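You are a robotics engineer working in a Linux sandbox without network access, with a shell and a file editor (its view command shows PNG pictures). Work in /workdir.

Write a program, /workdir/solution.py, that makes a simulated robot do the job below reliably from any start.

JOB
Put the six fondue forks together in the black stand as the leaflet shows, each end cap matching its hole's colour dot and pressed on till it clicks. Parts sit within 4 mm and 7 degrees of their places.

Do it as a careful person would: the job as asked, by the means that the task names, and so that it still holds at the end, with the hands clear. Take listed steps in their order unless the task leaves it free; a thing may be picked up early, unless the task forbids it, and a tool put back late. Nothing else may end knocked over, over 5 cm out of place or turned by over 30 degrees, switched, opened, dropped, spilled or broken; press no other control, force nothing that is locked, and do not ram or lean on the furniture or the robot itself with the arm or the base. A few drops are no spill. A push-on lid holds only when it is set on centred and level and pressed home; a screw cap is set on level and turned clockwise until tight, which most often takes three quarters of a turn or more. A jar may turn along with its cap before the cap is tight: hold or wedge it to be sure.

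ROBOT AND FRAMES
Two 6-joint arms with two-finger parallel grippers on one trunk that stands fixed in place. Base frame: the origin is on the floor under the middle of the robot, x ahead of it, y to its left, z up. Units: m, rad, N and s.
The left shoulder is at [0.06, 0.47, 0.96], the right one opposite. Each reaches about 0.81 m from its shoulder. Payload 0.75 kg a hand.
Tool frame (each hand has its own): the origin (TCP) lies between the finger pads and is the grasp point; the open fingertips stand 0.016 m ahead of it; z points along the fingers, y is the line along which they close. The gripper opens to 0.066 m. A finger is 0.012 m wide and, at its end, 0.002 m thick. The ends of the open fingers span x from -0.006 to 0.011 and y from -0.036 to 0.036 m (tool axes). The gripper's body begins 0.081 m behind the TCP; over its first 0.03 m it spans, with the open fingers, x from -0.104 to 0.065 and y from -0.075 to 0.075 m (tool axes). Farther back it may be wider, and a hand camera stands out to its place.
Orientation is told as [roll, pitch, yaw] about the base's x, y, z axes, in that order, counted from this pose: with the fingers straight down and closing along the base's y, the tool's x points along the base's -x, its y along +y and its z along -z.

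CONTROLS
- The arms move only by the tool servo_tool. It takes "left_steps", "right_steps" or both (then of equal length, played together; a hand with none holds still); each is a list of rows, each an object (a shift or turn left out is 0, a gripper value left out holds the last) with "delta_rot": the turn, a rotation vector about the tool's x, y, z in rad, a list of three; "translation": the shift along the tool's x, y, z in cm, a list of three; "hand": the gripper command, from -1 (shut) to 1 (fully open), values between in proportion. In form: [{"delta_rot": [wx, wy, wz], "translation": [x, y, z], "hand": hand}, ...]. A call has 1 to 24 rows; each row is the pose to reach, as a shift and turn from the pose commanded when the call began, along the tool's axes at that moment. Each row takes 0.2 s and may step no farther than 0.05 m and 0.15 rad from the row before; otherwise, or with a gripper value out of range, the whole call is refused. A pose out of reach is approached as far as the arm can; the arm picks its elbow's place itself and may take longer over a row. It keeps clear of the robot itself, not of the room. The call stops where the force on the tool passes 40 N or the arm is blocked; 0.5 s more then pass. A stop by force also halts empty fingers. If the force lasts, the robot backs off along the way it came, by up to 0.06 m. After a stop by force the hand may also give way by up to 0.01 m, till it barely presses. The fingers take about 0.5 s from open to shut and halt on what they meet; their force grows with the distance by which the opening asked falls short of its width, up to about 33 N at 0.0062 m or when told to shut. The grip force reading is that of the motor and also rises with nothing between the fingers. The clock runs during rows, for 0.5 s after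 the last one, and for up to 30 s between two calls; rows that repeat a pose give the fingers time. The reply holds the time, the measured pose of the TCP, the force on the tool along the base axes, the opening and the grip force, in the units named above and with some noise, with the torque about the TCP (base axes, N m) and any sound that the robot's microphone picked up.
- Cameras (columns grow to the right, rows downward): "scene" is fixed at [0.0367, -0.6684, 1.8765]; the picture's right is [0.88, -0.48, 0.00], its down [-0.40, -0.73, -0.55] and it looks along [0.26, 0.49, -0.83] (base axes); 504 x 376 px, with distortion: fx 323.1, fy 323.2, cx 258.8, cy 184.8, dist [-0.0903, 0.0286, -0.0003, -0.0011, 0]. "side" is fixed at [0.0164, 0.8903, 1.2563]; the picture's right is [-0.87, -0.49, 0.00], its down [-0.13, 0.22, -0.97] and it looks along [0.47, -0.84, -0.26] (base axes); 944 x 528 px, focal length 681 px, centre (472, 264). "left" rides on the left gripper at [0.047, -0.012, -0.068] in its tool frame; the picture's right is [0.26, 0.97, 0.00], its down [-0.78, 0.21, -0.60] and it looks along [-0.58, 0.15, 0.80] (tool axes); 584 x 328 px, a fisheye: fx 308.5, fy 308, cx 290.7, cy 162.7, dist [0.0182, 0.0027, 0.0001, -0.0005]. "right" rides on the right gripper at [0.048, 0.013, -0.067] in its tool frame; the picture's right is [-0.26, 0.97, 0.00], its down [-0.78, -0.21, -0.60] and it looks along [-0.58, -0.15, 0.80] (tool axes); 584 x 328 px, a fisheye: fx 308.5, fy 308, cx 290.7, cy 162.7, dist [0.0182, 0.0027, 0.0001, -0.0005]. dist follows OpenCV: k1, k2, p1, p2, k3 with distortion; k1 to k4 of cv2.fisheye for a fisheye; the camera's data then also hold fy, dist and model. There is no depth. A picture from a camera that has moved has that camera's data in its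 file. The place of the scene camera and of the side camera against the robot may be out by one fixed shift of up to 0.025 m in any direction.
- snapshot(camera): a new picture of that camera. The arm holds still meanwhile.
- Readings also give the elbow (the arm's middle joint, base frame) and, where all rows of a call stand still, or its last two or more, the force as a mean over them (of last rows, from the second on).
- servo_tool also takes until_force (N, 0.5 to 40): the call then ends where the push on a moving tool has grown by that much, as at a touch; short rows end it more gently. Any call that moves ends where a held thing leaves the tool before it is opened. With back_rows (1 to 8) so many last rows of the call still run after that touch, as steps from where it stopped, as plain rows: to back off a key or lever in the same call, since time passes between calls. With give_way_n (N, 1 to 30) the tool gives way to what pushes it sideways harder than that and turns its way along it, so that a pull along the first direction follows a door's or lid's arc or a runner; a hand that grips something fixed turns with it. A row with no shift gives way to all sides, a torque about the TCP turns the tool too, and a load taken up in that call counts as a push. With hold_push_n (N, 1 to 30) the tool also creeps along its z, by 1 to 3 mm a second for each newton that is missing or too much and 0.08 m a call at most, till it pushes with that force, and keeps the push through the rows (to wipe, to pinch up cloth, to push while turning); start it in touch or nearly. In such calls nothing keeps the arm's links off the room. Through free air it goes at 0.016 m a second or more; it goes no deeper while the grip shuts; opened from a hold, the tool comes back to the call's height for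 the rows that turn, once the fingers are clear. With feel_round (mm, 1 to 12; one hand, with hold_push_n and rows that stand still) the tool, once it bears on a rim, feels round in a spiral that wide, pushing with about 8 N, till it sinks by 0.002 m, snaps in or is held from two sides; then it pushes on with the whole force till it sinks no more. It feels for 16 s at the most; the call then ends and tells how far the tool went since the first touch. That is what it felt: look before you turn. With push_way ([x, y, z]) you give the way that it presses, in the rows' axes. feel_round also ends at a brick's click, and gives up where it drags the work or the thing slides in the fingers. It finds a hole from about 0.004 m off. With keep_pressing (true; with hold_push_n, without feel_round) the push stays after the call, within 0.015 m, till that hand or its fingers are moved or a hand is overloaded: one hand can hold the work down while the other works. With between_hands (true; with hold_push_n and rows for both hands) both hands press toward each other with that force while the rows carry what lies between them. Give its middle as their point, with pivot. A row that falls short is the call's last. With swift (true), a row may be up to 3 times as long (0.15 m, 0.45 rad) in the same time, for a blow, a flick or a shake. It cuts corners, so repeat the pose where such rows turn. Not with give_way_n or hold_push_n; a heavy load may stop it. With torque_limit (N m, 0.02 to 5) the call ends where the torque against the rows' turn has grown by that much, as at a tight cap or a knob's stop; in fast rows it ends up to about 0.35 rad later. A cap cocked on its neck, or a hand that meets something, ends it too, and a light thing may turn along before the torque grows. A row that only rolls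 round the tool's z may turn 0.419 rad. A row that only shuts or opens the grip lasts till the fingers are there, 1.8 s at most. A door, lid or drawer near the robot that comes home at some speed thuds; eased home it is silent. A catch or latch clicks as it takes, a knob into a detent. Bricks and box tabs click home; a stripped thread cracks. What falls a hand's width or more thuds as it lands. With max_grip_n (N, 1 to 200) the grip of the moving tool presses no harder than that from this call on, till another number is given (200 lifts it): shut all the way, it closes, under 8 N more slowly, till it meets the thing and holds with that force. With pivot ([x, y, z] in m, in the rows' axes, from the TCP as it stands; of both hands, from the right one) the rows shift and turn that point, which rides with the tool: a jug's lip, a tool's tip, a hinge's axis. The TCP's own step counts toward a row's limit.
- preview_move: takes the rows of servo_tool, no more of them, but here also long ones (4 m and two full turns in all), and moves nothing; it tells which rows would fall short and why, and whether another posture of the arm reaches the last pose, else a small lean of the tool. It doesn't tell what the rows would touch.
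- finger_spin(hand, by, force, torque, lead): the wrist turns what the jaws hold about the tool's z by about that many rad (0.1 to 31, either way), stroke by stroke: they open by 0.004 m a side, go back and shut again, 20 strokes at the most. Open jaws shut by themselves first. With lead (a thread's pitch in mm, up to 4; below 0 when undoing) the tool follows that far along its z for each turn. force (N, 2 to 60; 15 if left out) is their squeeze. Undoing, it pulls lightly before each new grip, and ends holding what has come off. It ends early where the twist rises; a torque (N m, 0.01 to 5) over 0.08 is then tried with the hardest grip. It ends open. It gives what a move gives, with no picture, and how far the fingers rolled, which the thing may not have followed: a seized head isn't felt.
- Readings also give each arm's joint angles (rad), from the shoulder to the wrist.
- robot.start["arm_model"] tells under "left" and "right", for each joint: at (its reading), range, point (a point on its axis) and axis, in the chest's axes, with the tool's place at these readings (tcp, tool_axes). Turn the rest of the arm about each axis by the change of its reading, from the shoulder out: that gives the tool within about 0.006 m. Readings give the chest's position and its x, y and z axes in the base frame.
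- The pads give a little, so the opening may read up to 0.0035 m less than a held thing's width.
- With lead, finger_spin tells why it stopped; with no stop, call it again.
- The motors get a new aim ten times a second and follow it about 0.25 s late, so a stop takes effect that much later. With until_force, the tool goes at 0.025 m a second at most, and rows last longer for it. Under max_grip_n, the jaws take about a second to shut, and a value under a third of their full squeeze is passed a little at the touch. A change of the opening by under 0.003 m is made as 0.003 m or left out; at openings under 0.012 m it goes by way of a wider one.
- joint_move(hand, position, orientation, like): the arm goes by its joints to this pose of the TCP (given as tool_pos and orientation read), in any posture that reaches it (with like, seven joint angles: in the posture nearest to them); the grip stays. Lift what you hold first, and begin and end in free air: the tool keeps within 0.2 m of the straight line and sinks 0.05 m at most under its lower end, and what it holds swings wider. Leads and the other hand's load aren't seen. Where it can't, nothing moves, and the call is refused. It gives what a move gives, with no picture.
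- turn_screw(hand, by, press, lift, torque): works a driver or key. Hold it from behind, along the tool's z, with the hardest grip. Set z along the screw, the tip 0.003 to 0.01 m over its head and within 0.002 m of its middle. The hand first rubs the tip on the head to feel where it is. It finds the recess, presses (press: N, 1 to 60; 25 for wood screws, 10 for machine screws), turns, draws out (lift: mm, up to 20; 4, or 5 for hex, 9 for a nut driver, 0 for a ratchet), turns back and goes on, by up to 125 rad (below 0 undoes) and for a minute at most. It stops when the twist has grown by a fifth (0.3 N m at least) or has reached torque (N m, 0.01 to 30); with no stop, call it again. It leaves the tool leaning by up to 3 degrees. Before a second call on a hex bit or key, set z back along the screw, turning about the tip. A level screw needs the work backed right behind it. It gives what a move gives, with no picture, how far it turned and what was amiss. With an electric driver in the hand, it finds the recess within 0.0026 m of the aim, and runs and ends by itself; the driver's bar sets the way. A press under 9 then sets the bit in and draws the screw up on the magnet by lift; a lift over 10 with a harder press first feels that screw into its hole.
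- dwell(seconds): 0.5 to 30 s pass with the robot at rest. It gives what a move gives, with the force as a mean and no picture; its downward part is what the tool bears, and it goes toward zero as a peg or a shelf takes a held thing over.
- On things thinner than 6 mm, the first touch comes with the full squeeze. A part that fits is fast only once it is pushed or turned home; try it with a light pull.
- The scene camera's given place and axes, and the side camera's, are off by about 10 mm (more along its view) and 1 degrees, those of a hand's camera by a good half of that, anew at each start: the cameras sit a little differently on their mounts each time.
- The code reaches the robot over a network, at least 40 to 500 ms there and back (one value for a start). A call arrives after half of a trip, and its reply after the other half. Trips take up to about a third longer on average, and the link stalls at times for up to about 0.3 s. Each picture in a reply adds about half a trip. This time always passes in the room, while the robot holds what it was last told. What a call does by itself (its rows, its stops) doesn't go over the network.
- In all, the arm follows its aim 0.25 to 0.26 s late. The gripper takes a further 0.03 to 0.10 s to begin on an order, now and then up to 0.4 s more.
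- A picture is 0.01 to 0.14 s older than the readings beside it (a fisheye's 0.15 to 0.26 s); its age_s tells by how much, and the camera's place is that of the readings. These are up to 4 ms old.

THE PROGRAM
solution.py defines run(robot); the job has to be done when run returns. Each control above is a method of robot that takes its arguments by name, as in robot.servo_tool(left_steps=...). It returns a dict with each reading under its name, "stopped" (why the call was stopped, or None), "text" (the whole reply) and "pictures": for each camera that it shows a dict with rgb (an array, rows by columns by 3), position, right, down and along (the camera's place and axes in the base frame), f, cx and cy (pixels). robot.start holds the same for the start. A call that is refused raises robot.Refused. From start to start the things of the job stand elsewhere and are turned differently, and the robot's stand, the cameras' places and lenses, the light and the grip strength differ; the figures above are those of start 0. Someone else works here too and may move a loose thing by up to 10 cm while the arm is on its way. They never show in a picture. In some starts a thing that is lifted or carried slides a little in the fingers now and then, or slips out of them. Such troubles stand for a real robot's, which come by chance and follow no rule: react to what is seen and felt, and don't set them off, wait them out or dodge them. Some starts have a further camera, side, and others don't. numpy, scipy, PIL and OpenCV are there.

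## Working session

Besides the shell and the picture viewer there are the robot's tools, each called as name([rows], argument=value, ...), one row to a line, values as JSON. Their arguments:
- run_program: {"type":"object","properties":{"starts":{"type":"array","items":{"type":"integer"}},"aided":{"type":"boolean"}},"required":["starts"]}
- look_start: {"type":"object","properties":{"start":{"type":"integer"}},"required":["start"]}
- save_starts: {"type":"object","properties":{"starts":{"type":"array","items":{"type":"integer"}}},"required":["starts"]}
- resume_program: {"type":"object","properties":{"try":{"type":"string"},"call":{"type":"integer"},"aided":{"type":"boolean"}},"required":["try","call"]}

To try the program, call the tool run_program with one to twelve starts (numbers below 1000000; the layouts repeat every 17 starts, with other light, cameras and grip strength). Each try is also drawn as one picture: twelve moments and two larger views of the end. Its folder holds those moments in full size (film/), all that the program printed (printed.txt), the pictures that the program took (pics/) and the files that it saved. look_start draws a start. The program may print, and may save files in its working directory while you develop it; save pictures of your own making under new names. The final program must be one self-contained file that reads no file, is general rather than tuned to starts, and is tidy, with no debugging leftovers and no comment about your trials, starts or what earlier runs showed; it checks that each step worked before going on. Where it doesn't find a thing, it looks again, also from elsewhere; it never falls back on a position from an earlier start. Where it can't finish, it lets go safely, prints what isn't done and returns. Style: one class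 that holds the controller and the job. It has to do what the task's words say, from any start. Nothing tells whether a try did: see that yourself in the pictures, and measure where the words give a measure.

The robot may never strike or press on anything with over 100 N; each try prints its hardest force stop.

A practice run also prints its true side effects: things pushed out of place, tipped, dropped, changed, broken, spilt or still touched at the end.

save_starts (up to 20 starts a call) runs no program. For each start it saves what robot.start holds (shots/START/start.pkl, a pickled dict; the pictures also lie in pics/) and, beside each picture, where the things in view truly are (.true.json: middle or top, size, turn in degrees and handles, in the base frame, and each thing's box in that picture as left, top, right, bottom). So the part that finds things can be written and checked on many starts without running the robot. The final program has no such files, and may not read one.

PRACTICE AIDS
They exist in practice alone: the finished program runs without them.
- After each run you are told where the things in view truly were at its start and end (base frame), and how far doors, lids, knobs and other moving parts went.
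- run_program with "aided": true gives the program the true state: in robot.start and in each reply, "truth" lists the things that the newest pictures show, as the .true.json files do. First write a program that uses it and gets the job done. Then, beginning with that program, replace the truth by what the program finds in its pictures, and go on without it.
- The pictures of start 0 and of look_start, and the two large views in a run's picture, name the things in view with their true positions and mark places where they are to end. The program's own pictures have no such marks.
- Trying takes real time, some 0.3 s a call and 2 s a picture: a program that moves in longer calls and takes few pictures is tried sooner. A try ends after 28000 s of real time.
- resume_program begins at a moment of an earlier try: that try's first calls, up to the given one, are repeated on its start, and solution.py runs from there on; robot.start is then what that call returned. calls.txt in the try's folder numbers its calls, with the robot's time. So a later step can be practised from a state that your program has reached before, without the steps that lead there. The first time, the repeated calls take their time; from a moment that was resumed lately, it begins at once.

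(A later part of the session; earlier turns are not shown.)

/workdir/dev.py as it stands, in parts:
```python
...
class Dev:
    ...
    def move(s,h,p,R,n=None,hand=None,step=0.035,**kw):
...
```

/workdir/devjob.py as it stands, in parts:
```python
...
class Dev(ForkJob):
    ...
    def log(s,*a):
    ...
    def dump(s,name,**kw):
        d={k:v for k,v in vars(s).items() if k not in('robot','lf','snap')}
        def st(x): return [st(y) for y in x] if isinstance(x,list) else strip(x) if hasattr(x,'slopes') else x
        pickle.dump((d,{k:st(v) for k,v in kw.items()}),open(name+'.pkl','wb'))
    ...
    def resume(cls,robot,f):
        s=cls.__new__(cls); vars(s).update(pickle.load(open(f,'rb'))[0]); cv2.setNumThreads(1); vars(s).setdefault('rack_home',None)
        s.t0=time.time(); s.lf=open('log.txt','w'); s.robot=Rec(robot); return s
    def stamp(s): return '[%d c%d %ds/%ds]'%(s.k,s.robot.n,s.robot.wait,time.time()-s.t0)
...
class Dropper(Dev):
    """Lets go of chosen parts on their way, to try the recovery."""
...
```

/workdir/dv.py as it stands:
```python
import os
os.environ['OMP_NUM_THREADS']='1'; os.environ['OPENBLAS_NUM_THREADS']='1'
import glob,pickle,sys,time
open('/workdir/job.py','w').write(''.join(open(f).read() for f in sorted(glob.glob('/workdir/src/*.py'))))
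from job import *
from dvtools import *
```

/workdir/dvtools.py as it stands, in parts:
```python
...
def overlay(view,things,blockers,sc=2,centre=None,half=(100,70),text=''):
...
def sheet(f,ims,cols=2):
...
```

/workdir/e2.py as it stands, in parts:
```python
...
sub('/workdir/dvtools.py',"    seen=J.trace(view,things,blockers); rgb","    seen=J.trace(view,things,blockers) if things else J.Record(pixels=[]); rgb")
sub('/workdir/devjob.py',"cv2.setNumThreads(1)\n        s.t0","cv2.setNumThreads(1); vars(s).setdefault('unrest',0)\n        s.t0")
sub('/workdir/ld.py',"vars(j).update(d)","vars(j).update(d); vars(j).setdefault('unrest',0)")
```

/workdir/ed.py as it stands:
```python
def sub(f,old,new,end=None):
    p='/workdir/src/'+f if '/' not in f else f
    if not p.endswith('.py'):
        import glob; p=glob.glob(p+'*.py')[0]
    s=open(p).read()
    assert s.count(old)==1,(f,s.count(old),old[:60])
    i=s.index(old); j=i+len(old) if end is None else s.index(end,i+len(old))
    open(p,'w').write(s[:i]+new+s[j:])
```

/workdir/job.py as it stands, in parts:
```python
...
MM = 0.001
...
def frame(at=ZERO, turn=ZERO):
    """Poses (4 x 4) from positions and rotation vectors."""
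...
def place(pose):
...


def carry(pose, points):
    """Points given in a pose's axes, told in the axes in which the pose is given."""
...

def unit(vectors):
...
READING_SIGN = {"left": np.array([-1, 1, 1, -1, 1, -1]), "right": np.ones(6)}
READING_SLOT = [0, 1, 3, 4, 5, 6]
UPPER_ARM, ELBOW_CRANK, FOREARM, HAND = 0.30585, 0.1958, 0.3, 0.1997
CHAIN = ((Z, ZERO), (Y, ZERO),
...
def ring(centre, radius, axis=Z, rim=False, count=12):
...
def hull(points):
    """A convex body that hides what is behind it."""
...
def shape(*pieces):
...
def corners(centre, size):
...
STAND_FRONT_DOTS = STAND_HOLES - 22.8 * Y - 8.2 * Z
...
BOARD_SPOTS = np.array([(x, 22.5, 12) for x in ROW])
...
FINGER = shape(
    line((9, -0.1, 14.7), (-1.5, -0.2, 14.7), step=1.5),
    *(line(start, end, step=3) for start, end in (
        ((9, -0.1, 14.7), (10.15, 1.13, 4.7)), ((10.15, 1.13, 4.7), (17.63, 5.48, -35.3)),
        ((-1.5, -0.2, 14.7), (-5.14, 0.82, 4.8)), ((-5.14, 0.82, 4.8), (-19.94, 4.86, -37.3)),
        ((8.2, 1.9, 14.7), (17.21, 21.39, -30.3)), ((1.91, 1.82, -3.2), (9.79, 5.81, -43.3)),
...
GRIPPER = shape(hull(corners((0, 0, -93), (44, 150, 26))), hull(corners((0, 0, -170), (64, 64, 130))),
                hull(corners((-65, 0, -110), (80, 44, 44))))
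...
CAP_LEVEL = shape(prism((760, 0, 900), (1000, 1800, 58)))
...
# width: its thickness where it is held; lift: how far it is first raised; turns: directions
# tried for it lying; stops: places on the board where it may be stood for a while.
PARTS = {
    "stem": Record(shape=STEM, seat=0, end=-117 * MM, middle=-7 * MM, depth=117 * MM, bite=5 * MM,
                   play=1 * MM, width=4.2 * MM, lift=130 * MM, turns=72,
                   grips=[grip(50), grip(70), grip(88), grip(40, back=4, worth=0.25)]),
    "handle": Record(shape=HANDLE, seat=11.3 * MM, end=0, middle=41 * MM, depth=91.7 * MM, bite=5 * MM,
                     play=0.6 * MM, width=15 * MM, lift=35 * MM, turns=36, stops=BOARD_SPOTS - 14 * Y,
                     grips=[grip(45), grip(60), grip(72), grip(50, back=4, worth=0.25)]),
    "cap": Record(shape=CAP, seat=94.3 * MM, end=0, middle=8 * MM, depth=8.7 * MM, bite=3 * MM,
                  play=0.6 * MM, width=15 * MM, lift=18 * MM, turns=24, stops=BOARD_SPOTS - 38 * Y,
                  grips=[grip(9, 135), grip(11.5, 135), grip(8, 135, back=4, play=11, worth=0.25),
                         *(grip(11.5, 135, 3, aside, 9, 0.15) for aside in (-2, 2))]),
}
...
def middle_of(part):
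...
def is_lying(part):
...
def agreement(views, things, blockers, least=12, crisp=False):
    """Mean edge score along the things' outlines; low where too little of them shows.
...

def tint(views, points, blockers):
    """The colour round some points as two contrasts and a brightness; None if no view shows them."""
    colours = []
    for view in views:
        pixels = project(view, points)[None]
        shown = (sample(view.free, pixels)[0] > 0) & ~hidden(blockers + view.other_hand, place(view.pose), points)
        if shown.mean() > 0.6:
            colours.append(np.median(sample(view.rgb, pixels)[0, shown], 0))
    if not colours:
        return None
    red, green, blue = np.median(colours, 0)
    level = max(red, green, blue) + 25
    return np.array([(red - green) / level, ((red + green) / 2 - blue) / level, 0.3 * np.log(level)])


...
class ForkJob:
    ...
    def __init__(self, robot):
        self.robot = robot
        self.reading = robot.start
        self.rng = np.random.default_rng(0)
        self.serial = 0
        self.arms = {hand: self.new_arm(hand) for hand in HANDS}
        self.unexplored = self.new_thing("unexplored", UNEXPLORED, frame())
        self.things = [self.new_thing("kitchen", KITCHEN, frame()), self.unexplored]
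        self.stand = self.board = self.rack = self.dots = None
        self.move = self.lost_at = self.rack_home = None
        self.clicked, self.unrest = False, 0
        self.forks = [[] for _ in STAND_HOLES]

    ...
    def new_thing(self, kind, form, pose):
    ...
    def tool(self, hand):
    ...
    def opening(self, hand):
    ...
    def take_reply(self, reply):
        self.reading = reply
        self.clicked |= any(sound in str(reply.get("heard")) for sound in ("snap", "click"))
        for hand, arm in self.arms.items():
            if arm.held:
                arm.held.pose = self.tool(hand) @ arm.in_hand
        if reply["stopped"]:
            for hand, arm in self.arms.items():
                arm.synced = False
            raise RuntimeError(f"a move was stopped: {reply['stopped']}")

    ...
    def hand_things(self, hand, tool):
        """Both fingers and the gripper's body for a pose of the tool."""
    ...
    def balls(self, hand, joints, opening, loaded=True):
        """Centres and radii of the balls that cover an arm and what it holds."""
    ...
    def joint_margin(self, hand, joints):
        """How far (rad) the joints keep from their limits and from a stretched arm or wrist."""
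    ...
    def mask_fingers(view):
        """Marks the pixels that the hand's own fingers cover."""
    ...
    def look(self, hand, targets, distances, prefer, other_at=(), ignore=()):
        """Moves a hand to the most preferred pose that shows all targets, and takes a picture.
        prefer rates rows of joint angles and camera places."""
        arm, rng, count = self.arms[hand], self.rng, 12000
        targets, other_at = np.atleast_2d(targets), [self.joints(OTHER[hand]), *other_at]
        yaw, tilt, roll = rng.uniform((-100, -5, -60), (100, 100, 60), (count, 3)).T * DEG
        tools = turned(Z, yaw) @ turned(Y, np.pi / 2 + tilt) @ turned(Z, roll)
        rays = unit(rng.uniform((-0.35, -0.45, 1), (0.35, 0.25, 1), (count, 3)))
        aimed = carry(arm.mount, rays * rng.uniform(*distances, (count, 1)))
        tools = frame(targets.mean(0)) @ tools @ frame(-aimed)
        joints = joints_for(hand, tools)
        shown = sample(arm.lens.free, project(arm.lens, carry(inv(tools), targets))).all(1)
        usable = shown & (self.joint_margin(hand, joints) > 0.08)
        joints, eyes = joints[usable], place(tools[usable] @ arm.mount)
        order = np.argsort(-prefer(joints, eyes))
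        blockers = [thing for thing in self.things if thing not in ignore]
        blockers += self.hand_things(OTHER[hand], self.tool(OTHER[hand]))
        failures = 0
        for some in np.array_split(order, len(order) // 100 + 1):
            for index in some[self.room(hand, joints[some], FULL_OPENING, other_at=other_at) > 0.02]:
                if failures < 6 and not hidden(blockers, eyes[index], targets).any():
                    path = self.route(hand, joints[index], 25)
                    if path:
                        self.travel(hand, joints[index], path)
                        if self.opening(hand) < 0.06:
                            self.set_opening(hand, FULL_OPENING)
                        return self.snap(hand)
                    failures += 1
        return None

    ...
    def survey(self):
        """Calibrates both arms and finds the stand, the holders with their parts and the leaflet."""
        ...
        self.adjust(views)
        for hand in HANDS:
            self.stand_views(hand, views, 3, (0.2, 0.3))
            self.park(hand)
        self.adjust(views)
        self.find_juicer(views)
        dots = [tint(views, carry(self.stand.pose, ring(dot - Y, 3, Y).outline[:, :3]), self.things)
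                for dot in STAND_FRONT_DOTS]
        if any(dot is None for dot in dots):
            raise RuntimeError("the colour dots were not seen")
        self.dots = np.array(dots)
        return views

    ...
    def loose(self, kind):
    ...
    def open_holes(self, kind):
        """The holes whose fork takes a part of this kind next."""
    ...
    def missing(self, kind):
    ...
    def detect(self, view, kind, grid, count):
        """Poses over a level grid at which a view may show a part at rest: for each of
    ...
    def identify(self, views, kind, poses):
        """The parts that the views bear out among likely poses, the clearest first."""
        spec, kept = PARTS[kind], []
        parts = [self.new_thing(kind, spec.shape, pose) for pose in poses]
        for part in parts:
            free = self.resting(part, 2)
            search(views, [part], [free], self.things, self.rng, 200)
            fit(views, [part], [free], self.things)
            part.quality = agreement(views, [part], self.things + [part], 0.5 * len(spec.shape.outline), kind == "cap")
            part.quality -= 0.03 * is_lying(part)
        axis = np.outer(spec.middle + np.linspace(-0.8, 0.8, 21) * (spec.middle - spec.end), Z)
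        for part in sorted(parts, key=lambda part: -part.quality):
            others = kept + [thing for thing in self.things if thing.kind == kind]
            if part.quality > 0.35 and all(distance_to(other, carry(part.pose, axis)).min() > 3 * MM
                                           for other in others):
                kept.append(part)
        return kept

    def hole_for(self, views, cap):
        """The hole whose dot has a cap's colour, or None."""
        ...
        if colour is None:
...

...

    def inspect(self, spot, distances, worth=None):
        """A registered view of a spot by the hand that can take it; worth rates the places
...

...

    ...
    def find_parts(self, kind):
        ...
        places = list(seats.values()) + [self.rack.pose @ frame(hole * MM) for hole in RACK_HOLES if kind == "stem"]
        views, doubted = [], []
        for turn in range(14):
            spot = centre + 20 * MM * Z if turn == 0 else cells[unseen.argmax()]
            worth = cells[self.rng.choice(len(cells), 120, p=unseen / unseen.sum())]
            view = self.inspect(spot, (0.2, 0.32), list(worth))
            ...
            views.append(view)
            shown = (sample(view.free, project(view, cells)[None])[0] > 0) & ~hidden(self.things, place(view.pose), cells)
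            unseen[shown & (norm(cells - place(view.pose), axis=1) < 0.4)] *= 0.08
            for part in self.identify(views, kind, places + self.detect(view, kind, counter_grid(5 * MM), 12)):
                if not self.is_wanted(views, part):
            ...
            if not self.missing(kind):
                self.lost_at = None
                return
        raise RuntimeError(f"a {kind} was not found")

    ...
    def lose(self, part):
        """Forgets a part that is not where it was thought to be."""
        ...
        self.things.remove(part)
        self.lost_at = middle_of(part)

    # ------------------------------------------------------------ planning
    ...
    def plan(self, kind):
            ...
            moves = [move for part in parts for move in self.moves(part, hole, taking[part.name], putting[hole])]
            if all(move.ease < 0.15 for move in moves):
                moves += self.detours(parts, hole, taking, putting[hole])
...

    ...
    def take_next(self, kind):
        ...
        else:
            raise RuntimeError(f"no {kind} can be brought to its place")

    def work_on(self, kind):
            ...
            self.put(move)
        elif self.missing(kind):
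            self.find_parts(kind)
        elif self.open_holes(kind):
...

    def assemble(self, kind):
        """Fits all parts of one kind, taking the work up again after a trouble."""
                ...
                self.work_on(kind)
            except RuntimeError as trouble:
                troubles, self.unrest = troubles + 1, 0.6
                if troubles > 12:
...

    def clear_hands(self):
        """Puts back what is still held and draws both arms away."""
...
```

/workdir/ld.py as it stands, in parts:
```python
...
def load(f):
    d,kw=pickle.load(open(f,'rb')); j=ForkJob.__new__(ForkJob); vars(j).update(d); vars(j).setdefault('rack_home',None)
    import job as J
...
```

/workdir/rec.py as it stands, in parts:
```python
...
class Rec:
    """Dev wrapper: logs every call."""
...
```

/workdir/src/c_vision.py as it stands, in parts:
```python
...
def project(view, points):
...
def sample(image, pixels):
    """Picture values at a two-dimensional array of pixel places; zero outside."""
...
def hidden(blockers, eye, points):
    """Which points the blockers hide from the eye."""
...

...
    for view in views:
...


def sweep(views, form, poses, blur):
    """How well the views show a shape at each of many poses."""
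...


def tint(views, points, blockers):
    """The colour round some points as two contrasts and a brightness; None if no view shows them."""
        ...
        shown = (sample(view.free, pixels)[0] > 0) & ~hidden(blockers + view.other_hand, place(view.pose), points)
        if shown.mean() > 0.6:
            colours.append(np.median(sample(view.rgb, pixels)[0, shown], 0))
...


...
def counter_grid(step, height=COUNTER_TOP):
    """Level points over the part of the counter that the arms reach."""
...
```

```bash
cd /workdir && python3 - <<'E'
from ed import sub
sub('c_','def sweep(views, form, poses, blur):','''def lies_free(views, part, blockers):
    """The share of a rod's length with the same colour on both sides of it. Mere edges have none."""
    flank = part.shape.outline[part.shape.outline[:, 12] > 0]
    axis, alike = carry(part.pose, flank[:, :3]), [False]
    for view in views:
        eye = place(view.pose)
        aside = unit(np.cross(axis - eye, part.pose[:3, 2])) * (flank[:, 12:13] + 6 * MM)
        pixels = project(view, np.array([axis + aside, axis - aside]))
        shown = sample(view.free, pixels).all(0) & ~hidden(blockers, eye, axis)
        left, right = np.log(sample(view.rgb, pixels) + 25.0)
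        alike += list(abs(left - right).max(1)[shown] < 0.25)
    return np.mean(alike)


def sweep(views, form, poses, blur):''')
E
cat > t38.py <<'E'
from ld import *
for f in sys.argv[1:]:
    j,a=load('runs/019_start%s_find.pkl'%f); t=time.time(); P=j.detect(a.views[-1],a.kind,counter_grid(5*MM),12); t=time.time()-t
    r=j.identify(a.views,a.kind,P)
    print(f,len(P),'%.0fs'%t,[('%.2f'%p.quality,'%.2f'%lies_free(a.views,p,j.things),(middle_of(p)*1000).round().astype(int).tolist()[:2],int(np.arctan2(p.pose[1,2],p.pose[0,2])/DEG)) for p in r])
E
python3 t38.py 36/006 36/007 38/014 38/015 47/017 47/018; grep -A12 "DROP handle at \[ 439" runs/019_start45/log.txt | grep -E "identify" | cut -c1-200
```

```text
36/006 44 7s [('0.56', '0.00', [518, 152], -89)]
36/007 54 8s [('0.57', '0.00', [517, 128], 93), ('0.56', '0.00', [425, -133], -92), ('0.52', '0.69', [413, 436], 92), ('0.48', '0.00', [600, 145], -89), ('0.46', '0.19', [614, 259], 119)]
38/014 52 9s [('0.45', '0.35', [403, -145], 95)]
38/015 51 7s [('0.67', '0.94', [348, -129], 90), ('0.57', '0.39', [280, -281], 90), ('0.52', '0.06', [397, -45], 90), ('0.51', '0.05', [577, -148], -86), ('0.41', '0.21', [614, -274], 12)]
47/017 47 7s [('0.61', '0.09', [475, -143], 88), ('0.58', '0.90', [533, -369], -72), ('0.53', '0.00', [598, -405], 88), ('0.45', '0.00', [512, -376], -76)]
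47/018 42 5s [('0.53', '0.00', [590, -421], -89), ('0.49', '0.82', [533, -368], -72), ('0.48', '0.12', [473, -137], -92)]
[50 c631 1714s/1856s]  identify 1 0.30 [('0.44', [557, 224, 1092], '', '')]
[51 c634 1719s/1862s]  identify 1 0.62 []
[52 c637 1726s/1876s]  identify 2 0.75 [('0.64', [417, 298, 907], 'L', ''), ('0.58', [581, 301, 955], '', ''), ('0.56', [604, 305, 907], 'L', ''), ('0.47', [614, 233, 907], 'L', ''), ('0.46', [557, 22
[53 c640 1736s/1888s]  identify 1 0.67 [('0.58', [413, 296, 908], 'L', ''), ('0.51', [403, 293, 920], 'L', ''), ('0.41', [429, 276, 919], 'L', '')]
```

```bash
cd /workdir && cat > t39.py <<'E'
from ld import *
def col(j,views,p): 
    c=tint(views,carry(p.pose,corners(PARTS[p.kind].middle*Z,(.006,.006,.006 if p.kind=='cap' else .05))),[t for t in j.things if t is not p]); return c
for run in ['019_start45','019_start43','018_start40','018_start34','016_start25']:
    j,a=load('runs/%s/survey.pkl'%run); H=j.loose('handle'); wood=col(j,a.views,H[2]); 
    d=[norm(c-wood) for v in a.views for h in H for c in [col(j,[v],h)] if c is not None]
    print(run,wood,np.percentile(d,(50,90,97,100)))
    for f in sorted(glob.glob('runs/%s/*find.pkl'%run)):
        if os.path.getsize(f)>6e6: continue
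        j,a=load(f)
        if a.kind=='handle': print('  ',f[-12:-9],[('%.2f'%p.quality,'L'*int(is_lying(p)),'%.2f'%lies_free(a.views,p,j.things),(middle_of(p)*1000).round().astype(int).tolist(),None if col(j,a.views,p) is None else round(float(norm(col(j,a.views,p)-wood)),2)) for p in j.identify(a.views,a.kind,a.poses)])
        elif a.kind=='cap': break
E
python3 t39.py
```

```text
019_start45 [0.22 0.23 1.31] [0.07 0.13 0.15 0.17]
   038 [('0.76', '', '0.38', [428, 226, 953], 0.2), ('0.51', '', '0.95', [369, 353, 941], 0.7), ('0.43', 'L', '0.00', [513, 320, 907], None), ('0.43', 'L', '0.00', [515, 270, 907], 0.46), ('0.39', '', '0.00', [440, 195, 953], 0.19), ('0.38', '', '0.00', [562, 315, 941], None)]
   039 [('0.83', '', '0.10', [428, 227, 953], 0.08)]
   050 [('0.44', '', '0.71', [557, 224, 1092], 0.43)]
   051 []
   052 [('0.64', 'L', '0.17', [417, 298, 907], None), ('0.58', '', '0.00', [581, 301, 955], None), ('0.56', 'L', '0.00', [604, 305, 907], None), ('0.47', 'L', '0.19', [614, 233, 907], 0.49), ('0.46', '', '0.71', [557, 224, 1092], 0.43), ('0.45', 'L', '0.05', [611, 86, 907], 0.52), ('0.45', 'L', '0.00', [433, 251, 919], 0.33), ('0.42', 'L', '0.05', [366, 249, 920], 0.37), ('0.41', 'L', '0.00', [510, 209, 907], 0.49), ('0.41', 'L', '0.92', [408, 468, 908], 0.54), ('0.38', 'L', '0.00', [514, 105, 910], 0.45)]
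   053 [('0.58', 'L', '0.00', [413, 296, 908], None), ('0.51', 'L', '0.05', [403, 293, 920], 0.12), ('0.41', 'L', '0.00', [429, 276, 919], 0.26)]
019_start43 [0.25 0.29 1.3 ] [0.05 0.08 0.09 0.09]
   029 [('0.75', '', '0.00', [487, -56, 1092], 0.06), ('0.60', 'L', '0.00', [337, -73, 919], 0.3), ('0.47', 'L', '0.00', [429, -44, 907], 0.53), ('0.43', 'L', '0.00', [373, -123, 907], 0.51), ('0.40', 'L', '0.00', [408, -282, 908], 0.52), ('0.38', '', '0.00', [539, -137, 941], None), ('0.37', '', '0.00', [490, -108, 955], 0.44)]
   030 [('0.70', '', '0.00', [486, -55, 1092], 0.07)]
018_start40 [0.22 0.24 1.27] [0.07 0.15 0.17 0.18]
018_start34 [0.25 0.24 1.3 ] [0.06 0.1  0.11 0.12]
016_start25 [0.27 0.32 1.38] [0.06 0.14 0.17 0.19]
```

```bash
cd /workdir && python3 - <<'E'
from ed import sub
sub('e_','''        usable = shown & (self.joint_margin(hand, joints) > 0.08)
''','''        usable = shown & (self.joint_margin(hand, joints) > 0.08)
        if not usable.any():
            return None
''')
sub('c_','if shown.mean() > 0.6:','if shown.mean() > 0.45:')
sub('f_','''            part.quality -= 0.03 * is_lying(part)
''','''            part.quality -= 0.03 * is_lying(part)
            if kind == "stem" and is_lying(part):
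                part.quality = min(part.quality, 0.6 * lies_free(views, part, self.things))
''')
sub('f_','''    def hole_for(self, views, cap):''','''    def colour_of(self, views, part):
        others = [thing for thing in self.things if thing is not part]
        return tint(views, carry(part.pose, PARTS[part.kind].swatch * MM), others)

    def hole_for(self, views, cap):
        """The hole whose dot has a cap's colour, or None."""
        colour = self.colour_of(views, cap)
        if colour is None:
            return None
        unlike = norm(self.dots - colour, axis=1)
        return int(unlike.argmin()) if unlike.min() < 0.3 else None

    def is_wanted(self, views, part):
        """Whether a part is one of those missing; a cap is marked with its hole."""
        if part.kind == "cap":
            part.hole = self.hole_for(views, part)
            return part.hole in set(self.open_holes("cap")) - {cap.hole for cap in self.loose("cap")}
        if part.kind == "handle":
            colour = self.colour_of(views, part)
            if colour is None or norm(colour - self.wood) > 0.25:
                return False
        return self.missing(part.kind) > 0

''',end='    def inspect(')
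sub('f_','''        if any(dot is None for dot in dots):
            raise RuntimeError("the colour dots were not seen")
        self.dots = np.array(dots)
''','''        woods = [self.colour_of(views, handle) for handle in self.loose("handle")]
        if any(colour is None for colour in dots + woods):
            raise RuntimeError("the colours were not seen")
        self.dots, self.wood = np.array(dots), np.median(woods, 0)
''')
sub('f_','''        views, doubted = [], []
''','''        views, doubted = [], []
        self.unexplored.shape = CAP_LEVEL
        self.searches += 1
''')
sub('f_','''                self.lost_at = None
''','''                self.lost_at, self.searches = None, 0
''')
sub('f_','''        self.lost_at = middle_of(part)
''','''        self.lost_at, self.searches = middle_of(part), 0
''')
sub('d_','self.stand = self.board = self.rack = self.dots = None','self.stand = self.board = self.rack = self.dots = self.wood = None')
sub('d_','self.clicked, self.unrest = False, 0','self.clicked, self.unrest, self.searches = False, 0, 0')
sub('g_','if all(move.ease < 0.15 for move in moves):','if parts and all(move.ease < 0.15 for move in moves):')
sub('g_','''        elif self.missing(kind):
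''','''        elif self.missing(kind) and (self.searches < 2 or not self.loose(kind)):
''')
sub('g_','''        else:
            raise RuntimeError(f"no {kind} can be brought to its place")''','''        else:
            for part in filter(is_lying, self.loose(kind)):
                self.lose(part)
            raise RuntimeError(f"no {kind} can be brought to its place")''')
sub('b_','''stops=BOARD_SPOTS - 14 * Y,
''','''stops=BOARD_SPOTS - 14 * Y,
                     swatch=np.outer(range(10, 75, 5), Z),
''')
sub('b_','''stops=BOARD_SPOTS - 38 * Y,
''','''stops=BOARD_SPOTS - 38 * Y,
                  swatch=corners(8 * Z, (6, 6, 6)),
''')
sub('b_','''# tried for it lying; stops: places on the board where it may be stood for a while.''','''# tried for it lying; stops: places on the board where it may be stood for a while;
# swatch: points at which its colour is read.''')
sub('/workdir/ld.py',"vars(j).setdefault('rack_home',None)","vars(j).setdefault('rack_home',None); vars(j).setdefault('searches',0)")
sub('/workdir/devjob.py',"vars(s).setdefault('rack_home',None)","vars(s).setdefault('rack_home',None); vars(s).setdefault('searches',0); vars(s).setdefault('wood',np.array([.24,.25,1.3]))")
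E
cat > t39.py <<'E'
from ld import *
for run in sorted(glob.glob('runs/01[689]*/survey.pkl')):
    j,a=load(run); W=[j.colour_of(a.views,h) for h in j.loose('handle')]; print(run[5:16],sum(w is None for w in W),end='; ')
print()
for run in ['019_start45','019_start43']:
    j,a=load('runs/%s/survey.pkl'%run); wood=np.median([j.colour_of(a.views,h) for h in j.loose('handle')],0)
    for f in sorted(glob.glob('runs/%s/*find.pkl'%run)):
        j,a=load(f); j.wood=wood
        if a.kind=='handle': print('  ',f[-12:-9],[('%.2f'%p.quality,'L'*int(is_lying(p)),(middle_of(p)*1000).round().astype(int).tolist()) for p in j.identify(a.views,a.kind,a.poses) if j.is_wanted(a.views,p)])
        elif a.kind=='cap': break
E
python3 t39.py; grep -A8 DROP runs/019_start38/log.txt | grep "^w"; grep -A8 DROP runs/019_start47/log.txt | grep "^w"
```

```text
016_start14 0; 016_start15 0; 016_start16 0; 016_start24 0; 016_start25 0; 016_start29 0; 018_start32 0; 018_start34 0; 018_start35 0; 018_start37 0; 018_start40 0; 018_start41 0; 019_start36 0; 019_start38 0; 019_start39 0; 019_start43 0; 019_start45 0; 019_start47 0; 
   038 [('0.76', '', [428, 226, 953]), ('0.39', '', [440, 195, 953])]
   039 [('0.83', '', [428, 227, 953])]
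   050 []
   051 []
   052 [('0.64', 'L', [417, 298, 907])]
   053 [('0.58', 'L', [413, 296, 908]), ('0.51', 'L', [403, 293, 920])]
   029 []
   030 []
w11 call 221
w12 call 224
w13 call 240
w14 call 243
```

```bash
cd /workdir && python3 - <<'E'
from ed import sub
sub('b_','swatch=np.outer(range(10, 75, 5), Z),','swatch=np.vstack([corners(z * Z, (6, 6, 10)) for z in (20, 41, 62)]),')
sub('f_','''        woods = [self''','''        wood = self.colour_of(views, self.loose("handle")[2])
        if any(colour is None for colour in dots + [wood]):
            raise RuntimeError("the colours were not seen")
        self.dots, self.wood = np.array(dots), wood
''',end='        return views')
E
python3 t39.py | cut -c1-200
cat > solution.py <<'E'
import sys; sys.path.insert(0,'/workdir')
import os; os.environ['OMP_NUM_THREADS']='1'; os.environ['OPENBLAS_NUM_THREADS']='1'
from devjob import *
import traceback
def run(robot):
    job=Dropper.resume(robot,'/workdir/runs/019_start38/w12.pkl'); job.drops={}
    try: job.assemble('stem')
    except Exception: print(traceback.format_exc()[-500:])
    job.clear_hands()
    print(job.stamp())
E
```

```text
016_start14 0; 016_start15 0; 016_start16 0; 016_start24 0; 016_start25 0; 016_start29 0; 018_start32 0; 018_start34 0; 018_start35 0; 018_start37 0; 018_start40 0; 018_start41 0; 019_start36 0; 019_s
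   038 [('0.76', '', [428, 226, 953]), ('0.39', '', [440, 195, 953])]
   039 [('0.83', '', [428, 227, 953])]
   050 []
   051 []
   052 [('0.64', 'L', [417, 298, 907])]
   053 [('0.58', 'L', [413, 296, 908]), ('0.51', 'L', [403, 293, 920]), ('0.41', 'L', [429, 276, 919])]
   029 [('0.75', '', [487, -56, 1092])]
   030 [('0.70', '', [486, -55, 1092])]
```

resume_program(try="019_start38", call=224, aided=true)

```text
start 38: the program ran to its end; ended at 1187 s after 253 calls; force stops 0; side effects: none; picture: runs/020_start38/film.png
truly, at the start (base frame, m): fork stand middle [0.503, 0.176, 0.97], turned -89.0 degrees; fork stem middle [0.415, -0.03, 1.023], turned -88.0 degrees; fork handle middle [0.381, 0.284, 0.953], turned -90.0 degrees; fork stem middle [0.457, -0.028, 1.023], turned -88.0 degrees; fork handle middle [0.381, 0.242, 0.953], turned -90.0 degrees; fork stem middle [0.417, -0.07, 1.023], turned -88.0 degrees; fork handle middle [0.38, 0.2, 0.953], turned -90.0 degrees; fork stem middle [0.459, -0.068, 1.023], turned -88.0 degrees; fork handle middle [0.38, 0.158, 0.953], turned -90.0 degrees; fork stem middle [0.418, -0.11, 1.023], turned -88.0 degrees; fork handle middle [0.38, 0.116, 0.953], turned -90.0 degrees; fork stem middle [0.46, -0.108, 1.023], turned -88.0 degrees; fork handle middle [0.38, 0.074, 0.953], turned -90.0 degrees; end cap middle [0.346, 0.156, 0.92], turned -74.0 degrees; end cap middle [0.333, 0.062, 0.92], turned -52.0 degrees; end cap middle [0.33, 0.381, 0.908], turned 114.0 degrees
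truly, at the end (base frame, m): fork stand middle [0.503, 0.176, 0.97], turned -89.0 degrees; fork stem middle [0.504, 0.113, 1.033], turned -65.0 degrees; fork handle middle [0.381, 0.284, 0.953], turned -90.0 degrees; fork stem middle [0.503, 0.24, 1.033], turned -74.0 degrees; fork handle middle [0.381, 0.242, 0.953], turned -90.0 degrees; fork stem middle [0.504, 0.155, 1.033], turned -68.0 degrees; fork handle middle [0.38, 0.2, 0.953], turned -90.0 degrees; fork stem middle [0.503, 0.197, 1.033], turned -36.0 degrees; fork handle middle [0.38, 0.158, 0.953], turned -90.0 degrees; fork stem middle [0.504, 0.072, 1.033], turned -57.0 degrees; fork handle middle [0.38, 0.116, 0.953], turned -90.0 degrees; fork stem middle [0.502, 0.281, 1.033], turned 35.0 degrees; fork handle middle [0.38, 0.074, 0.953], turned -90.0 degrees; end cap middle [0.346, 0.156, 0.92], turned -74.0 degrees; end cap middle [0.333, 0.062, 0.92], turned -52.0 degrees; end cap middle [0.33, 0.381, 0.908], turned 114.0 degrees
[37 c253 1273s/1312s]
```

```bash
cd /workdir && grep -v -E "settle|^w" runs/020_start38/log.txt | head -24 | cut -c1-210
```

```text
[14 c5 20s/26s]  identify 1 0.63 []
[15 c8 35s/50s]  identify 2 0.62 [('0.56', [348, -128, 907], 'L', '')]
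[16 c11 57s/74s]  identify 1 0.67 [('0.47', [348, -129, 907], 'L', '')]
    keep stem 580 [ 348. -129.  907.] axis [-0.05  1.    0.04]  true-est [-3.7  0.3  0.3] tilt 90
    TRUTH [([0.344, -0.131, 0.907], 90)]
[16 c11 57s/76s] PLAN stem left stem 181 [ 463. -107. 1030.] -> 1 ease 0.75 tilt -0 h 70
[17 c17 89s/108s]  spot stem q 0.57 moved [ 0.3 -1.   0. ]  true-est [-3.5  1.1 -0.3] tilt 0 
    grip 3.0 mm 32 N
[18 c35 190s/211s]  meas q [0.53 0.53 0.45] off [  1.7   0.8 128.4] -> [  2.4   0.4 128.4] tilt 0.3 seat 0.0 eyes [(350, 63, 17), (318, 59, 21), (174, 35, 62)] true-est [-0.9 -0.2  0.6] tilt 0
    lower to 107: [  0.5  -0.1 105.1] F [0.9, -1.2, 3.2] w 3.0
    lower to 25: [ 1.1  0.1 23.3] F [-0.2, -0.4, 1.7] w 3.0
    lower to -4: [ 0.5  1.9 -0.5] F [-0.6, -1.0, 4.4] w 3.0
[19 c50 262s/283s]  spot stem q 0.72 moved [0.1 0.1 0. ]  true-est [-0.  -0.1 -0. ] tilt 0 
[19 c50 262s/285s] PLAN stem left stem 179 [ 502.  283. 1040.] -> 2 ease 1.02 tilt 30 h 88
[20 c57 291s/314s]  spot stem q 0.61 moved [ 1.  -0.2  0. ]  true-est [-0.1  1.2 -0. ] tilt 0 
    grip 3.0 mm 32 N
[21 c71 375s/399s]  meas q [0.56 0.54 0.6 ] off [ -1.   -1.5 130.7] -> [ -0.9  -1.5 131.3] tilt 0.2 seat 0.0 eyes [(240, 57, 22), (258, 4, 9), (240, -10, 67)] true-est [-0.8  0.1 -1.3] tilt 1
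    lower to 107: [ -2.6  -0.9 107.5] F [5.3, -4.0, 3.5] w 3.0
    lower to 25: [-1.9 -1.1 23. ] F [4.5, -2.5, 1.5] w 3.0
    lower to -4: [0.7 3.3 0.8] F [0.9, -0.5, 5.7] w 3.0
[22 c81 435s/459s]  spot stem q 0.65 moved [0.1 0.3 0. ]  true-est [ 0.3 -0.3 -0. ] tilt 0 
[22 c81 435s/461s] PLAN stem left stem 181 [ 503.  241. 1040.] -> 0 ease 1.02 tilt 30 h 88
[23 c87 458s/485s]  spot stem q 0.78 moved [ 0.5 -0.   0. ]  true-est [-0.4  0.  -0. ] tilt 0 
    grip 3.0 mm 32 N
```

```bash
cd /workdir && python3 - <<'E'
import cv2,numpy as np
F=['018_start41/065','018_start34/044','018_start34/051']
ims=[cv2.imread('runs/%s_meas.jpg'%f) for f in F]
cv2.imwrite('t.jpg',cv2.resize(np.vstack([i[100:560] for i in ims]),None,fx=.75,fy=.75,interpolation=cv2.INTER_AREA))
E
```

```text
(no output)
```

View /workdir/t.jpg

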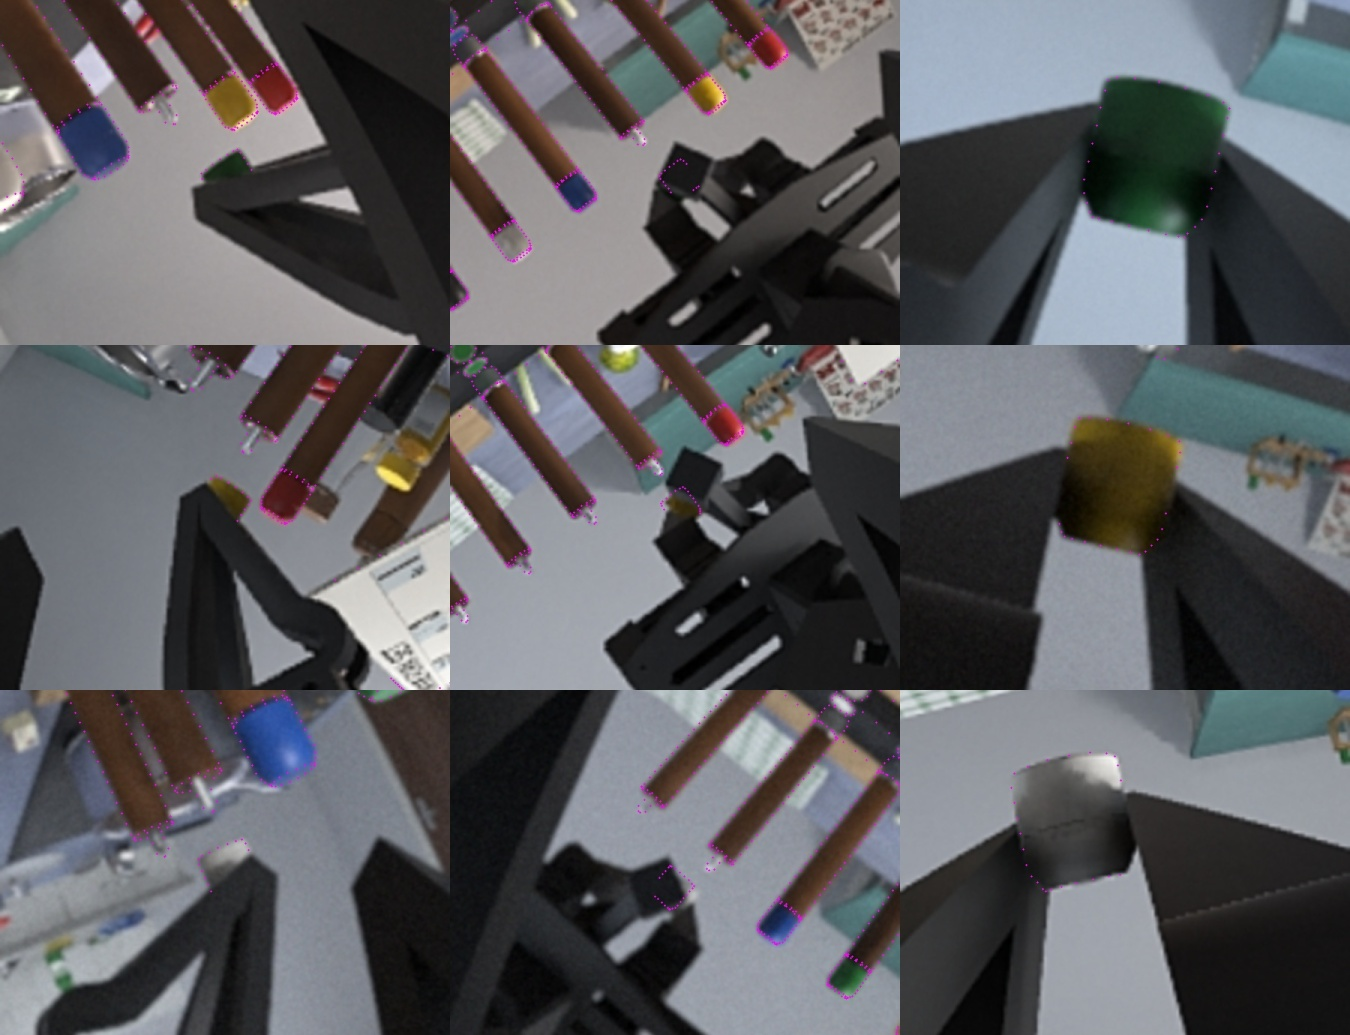

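```bash
cd /workdir && cat > t40.py <<'E'
from ld import *
ims=[]
for f in ['018_start41/065','018_start34/044','018_start34/051']:
    j,a=load('runs/%s_meas.pkl'%f); arm=j.arms[a.hand]
    cam=j.new_thing('c',shape(box((0,0,-11),(20,20,20),2)),j.tool(a.hand)@arm.mount)
    for v in a.views:
        v.other_hand=[]; ims.append(overlay(v,[cam],[cam],4,place(cam.pose),(50,40)))
sheet('t.jpg',[ims[i] for i in (0,2,4,1,3,5)],3)
E
python3 t40.py
```

```text
(no output)
```

View /workdir/t.jpg

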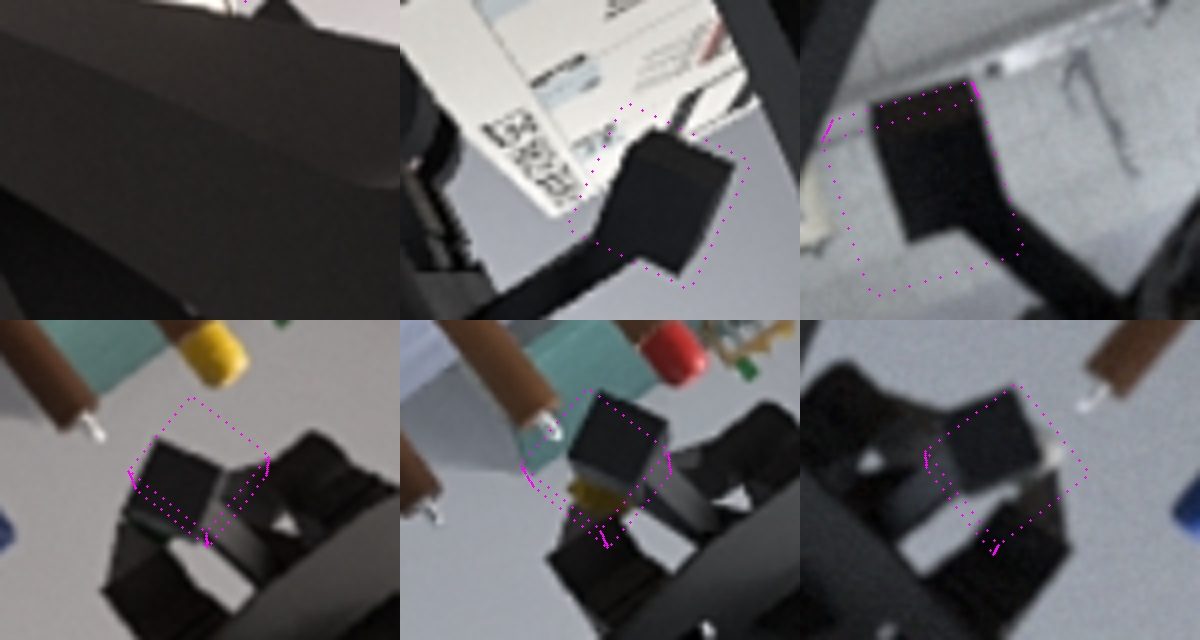

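```bash
cd /workdir && python3 - <<'E'
from ed import sub
sub('b_','''# Balls (x, y, z, radius)''','''# The hand camera's housing and bracket, in the camera's axes.
CAMERA = shape(hull(np.r_[corners((0, 0, -11), (24, 24, 20)), corners((0, 38, -12), (12, 4, 12))]))
# Balls (x, y, z, radius)''')
sub('d_','''        """Both fingers and the gripper's body for a pose of the tool."""''','''        """Both fingers, the gripper's body and the camera for a pose of the tool."""
        half = self.opening(hand) / 2
        fingers = [tool @ frame(side * half * Y) @ np.diag([1, side, 1, 1]) for side in (1, -1)]
        return [*(self.new_thing("finger", FINGER, pose) for pose in fingers),
                self.new_thing("gripper", GRIPPER, tool),
                self.new_thing("camera", CAMERA, tool @ self.arms[hand].mount)]

''',end='    def balls(')
sub('g_','np.arange(6, 33, 4)','np.arange(6, 35, 4)')
E
python3 -c "import dv"; awk 'length>118{print FILENAME":"FNR": "length}' src/*.py; python3 - <<'E'
import ast,re,collections
s=open('/workdir/job.py').read(); t=ast.parse(s)
names=[n.name for n in ast.walk(t) if isinstance(n,ast.FunctionDef)]+[x.id for n in t.body if isinstance(n,ast.Assign) for g in n.targets for x in ast.walk(g) if isinstance(x,ast.Name)]
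print([n for n in names if len(re.findall(r'\b'+n+r'\b',s))<2])
attrs=collections.Counter(re.findall(r'\.(\w+)\b',s)); print([k for k in set(re.findall(r'[(, ](\w+)=',s)) if attrs[k]==0])
for f in ast.walk(t):
    if isinstance(f,ast.FunctionDef):
        st={x.id for x in ast.walk(f) if isinstance(x,ast.Name) and isinstance(x.ctx,ast.Store)}|{a.arg for a in f.args.args}
        ld={x.id for x in ast.walk(f) if isinstance(x,ast.Name) and isinstance(x.ctx,ast.Load)}
        if st-ld-{'_'}: print(f.name,st-ld-{'_'})
E
cat > t41.py <<'E'
from ld import *
for f in ['018_start41/065','018_start34/044','018_start34/051','018_start40/048']:
    j,a=load('runs/%s_meas.pkl'%f); arm=j.arms[a.hand]; p=arm.held; T=j.hand_things(a.hand,j.tool(a.hand)); own=j.hand_things(a.hand,inv(arm.mount))
    tg=carry(p.pose,np.array([[0,0,0],[0,0,.004]]))
    v=a.own; f0=v.free.copy(); v.own_hand=own; j.mask_fingers(v)
    print(f,[hidden(T,place(v.pose),tg) for v in a.views],(f0!=v.free).sum())
E
python3 t41.py
```

```text
src/f_survey.py:169: 119
src/f_survey.py:255: 122
['__init__', 'READING_SLOT']
['rounding', 'toward', 'keepdims', 'within', 'f_scale', 'indexing', 'loaded', 'margin', 'face_b', 'default', 'care', 'least', 'ignore', 'seconds', 'path', 'turn', 'axis', 'orientation', 'interpolation', 'like', 'height', 'at', 'scales', 'loss', 'rest', 'face_a', 'x_scale', 'step', 'count', 'p', 'borderValue', 'key', 'taper', 'back', 'windows', 'steps', 'draws', 'attempts', 'camera', 'aside', 'crisp', 'other_at', 'shift', 'steepest', 'rim', 'position']
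across {'joints'}
018_start41/065 [array([False, False]), array([ True,  True])] 0
018_start34/044 [array([False, False]), array([ True,  True])] 0
018_start34/051 [array([False, False]), array([ True,  True])] 0
018_start40/048 [array([False, False]), array([False, False])] 0
```

```bash
cd /workdir && python3 - <<'E'
from ed import sub
sub('a_','READING_SLOT = [0, 1, 3, 4, 5, 6]\n','')
sub('f_','''            part.quality = agreement(views, [part], self.things + [part], 0.5 * len(spec.shape.outline), kind == "cap")
''','''            part.quality = agreement(views, [part], self.things + [part],
                                     least=0.5 * len(spec.shape.outline), crisp=kind == "cap")
''')
sub('f_','''            shown = (sample(view.free, project(view, cells)[None])[0] > 0) & ~hidden(self.things, place(view.pose), cells)
            unseen[shown & (norm(cells - place(view.pose), axis=1) < 0.4)] *= 0.08
''','''            unseen[in_sight(view, cells, self.things) & (norm(cells - place(view.pose), axis=1) < 0.4)] *= 0.08
''')
sub('c_','''def tint(views, points, blockers):''','''def in_sight(view, points, blockers):
    """Which points a view shows."""
    framed = sample(view.free, project(view, points)[None])[0] > 0
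    return framed & ~hidden(blockers + view.other_hand, place(view.pose), points)


def tint(views, points, blockers):
    """The colour round some points as two contrasts and a brightness; None if no view shows them."""
    colours = []
    for view in views:
        shown = in_sight(view, points, blockers)
        if shown.mean() > 0.45:
            colours.append(np.median(sample(view.rgb, project(view, points[shown])[None])[0], 0))
''',end='    if not colours:')
sub('g_','''            except RuntimeError as trouble:
                troubles,''','''            except self.failures as trouble:
                troubles,''')
sub('g_','''        except RuntimeError as trouble:
            print(f"The hands''','''        except self.failures as trouble:
            print(f"The hands''')
sub('g_','''        except RuntimeError as trouble:
            print(f"Not finished''','''        except self.failures as trouble:
            print(f"Not finished''')
sub('d_','''        self.reading = robot.start
''','''        self.failures = (RuntimeError, robot.Refused)
        self.reading = robot.start
''')
sub('d_','''            for hand, arm in self.arms.items():
                arm.synced = False''','''            for arm in self.arms.values():
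                arm.synced = False''')
sub('/workdir/devjob.py',"not in('robot','lf','snap')","not in('robot','lf','snap','failures')")
sub('/workdir/devjob.py',"s.robot=Rec(robot); return s","s.robot=Rec(robot); s.failures=(RuntimeError,robot.Refused); return s")
E
python3 -c "import dv"; awk 'length>116{print FILENAME":"FNR": "length}' src/*.py; cat > t42.py <<'E'
from ld import *
for run in sorted(glob.glob('runs/01[689]*/survey.pkl')):
    j,a=load(run); d=np.array([tint(a.views, carry(j.stand.pose, ring(dot - Y, 3, Y).outline[:, :3]), j.things) for dot in STAND_FRONT_DOTS])
    print(run[5:16],''.join(t.kind[0] for t in j.things if t.kind in('leaflet','juicer')),'%.2f'%abs(d-j.dots).max(),end='; ')
E
python3 t42.py; cp job.py solution.py; python3 -c "import ast;ast.parse(open('solution.py').read())"; grep -n -E "open\(|pickle|truth|import " solution.py
```

```text
src/f_survey.py:32: 117
src/f_survey.py:153: 117
016_start14 l 0.02; 016_start15 l 0.00; 016_start16 l 0.01; 016_start24 l 0.00; 016_start25 l 0.00; 016_start29 l 0.00; 018_start32 lj 0.00; 018_start34 lj 0.00; 018_start35 lj 0.00; 018_start37 lj 0.00; 018_start40 lj 0.00; 018_start41 lj 0.01; 019_start36 lj 0.00; 019_start38 lj 0.00; 019_start39 lj 0.00; 019_start43 lj 0.00; 019_start45 lj 0.00; 019_start47 lj 0.01; 7:from itertools import product
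8:from types import SimpleNamespace as Record
10:import cv2
11:import numpy as np
12:from numpy.linalg import inv, norm
13:from scipy.optimize import least_squares
14:from scipy.spatial import ConvexHull
15:from scipy.spatial.transform import Rotation
```

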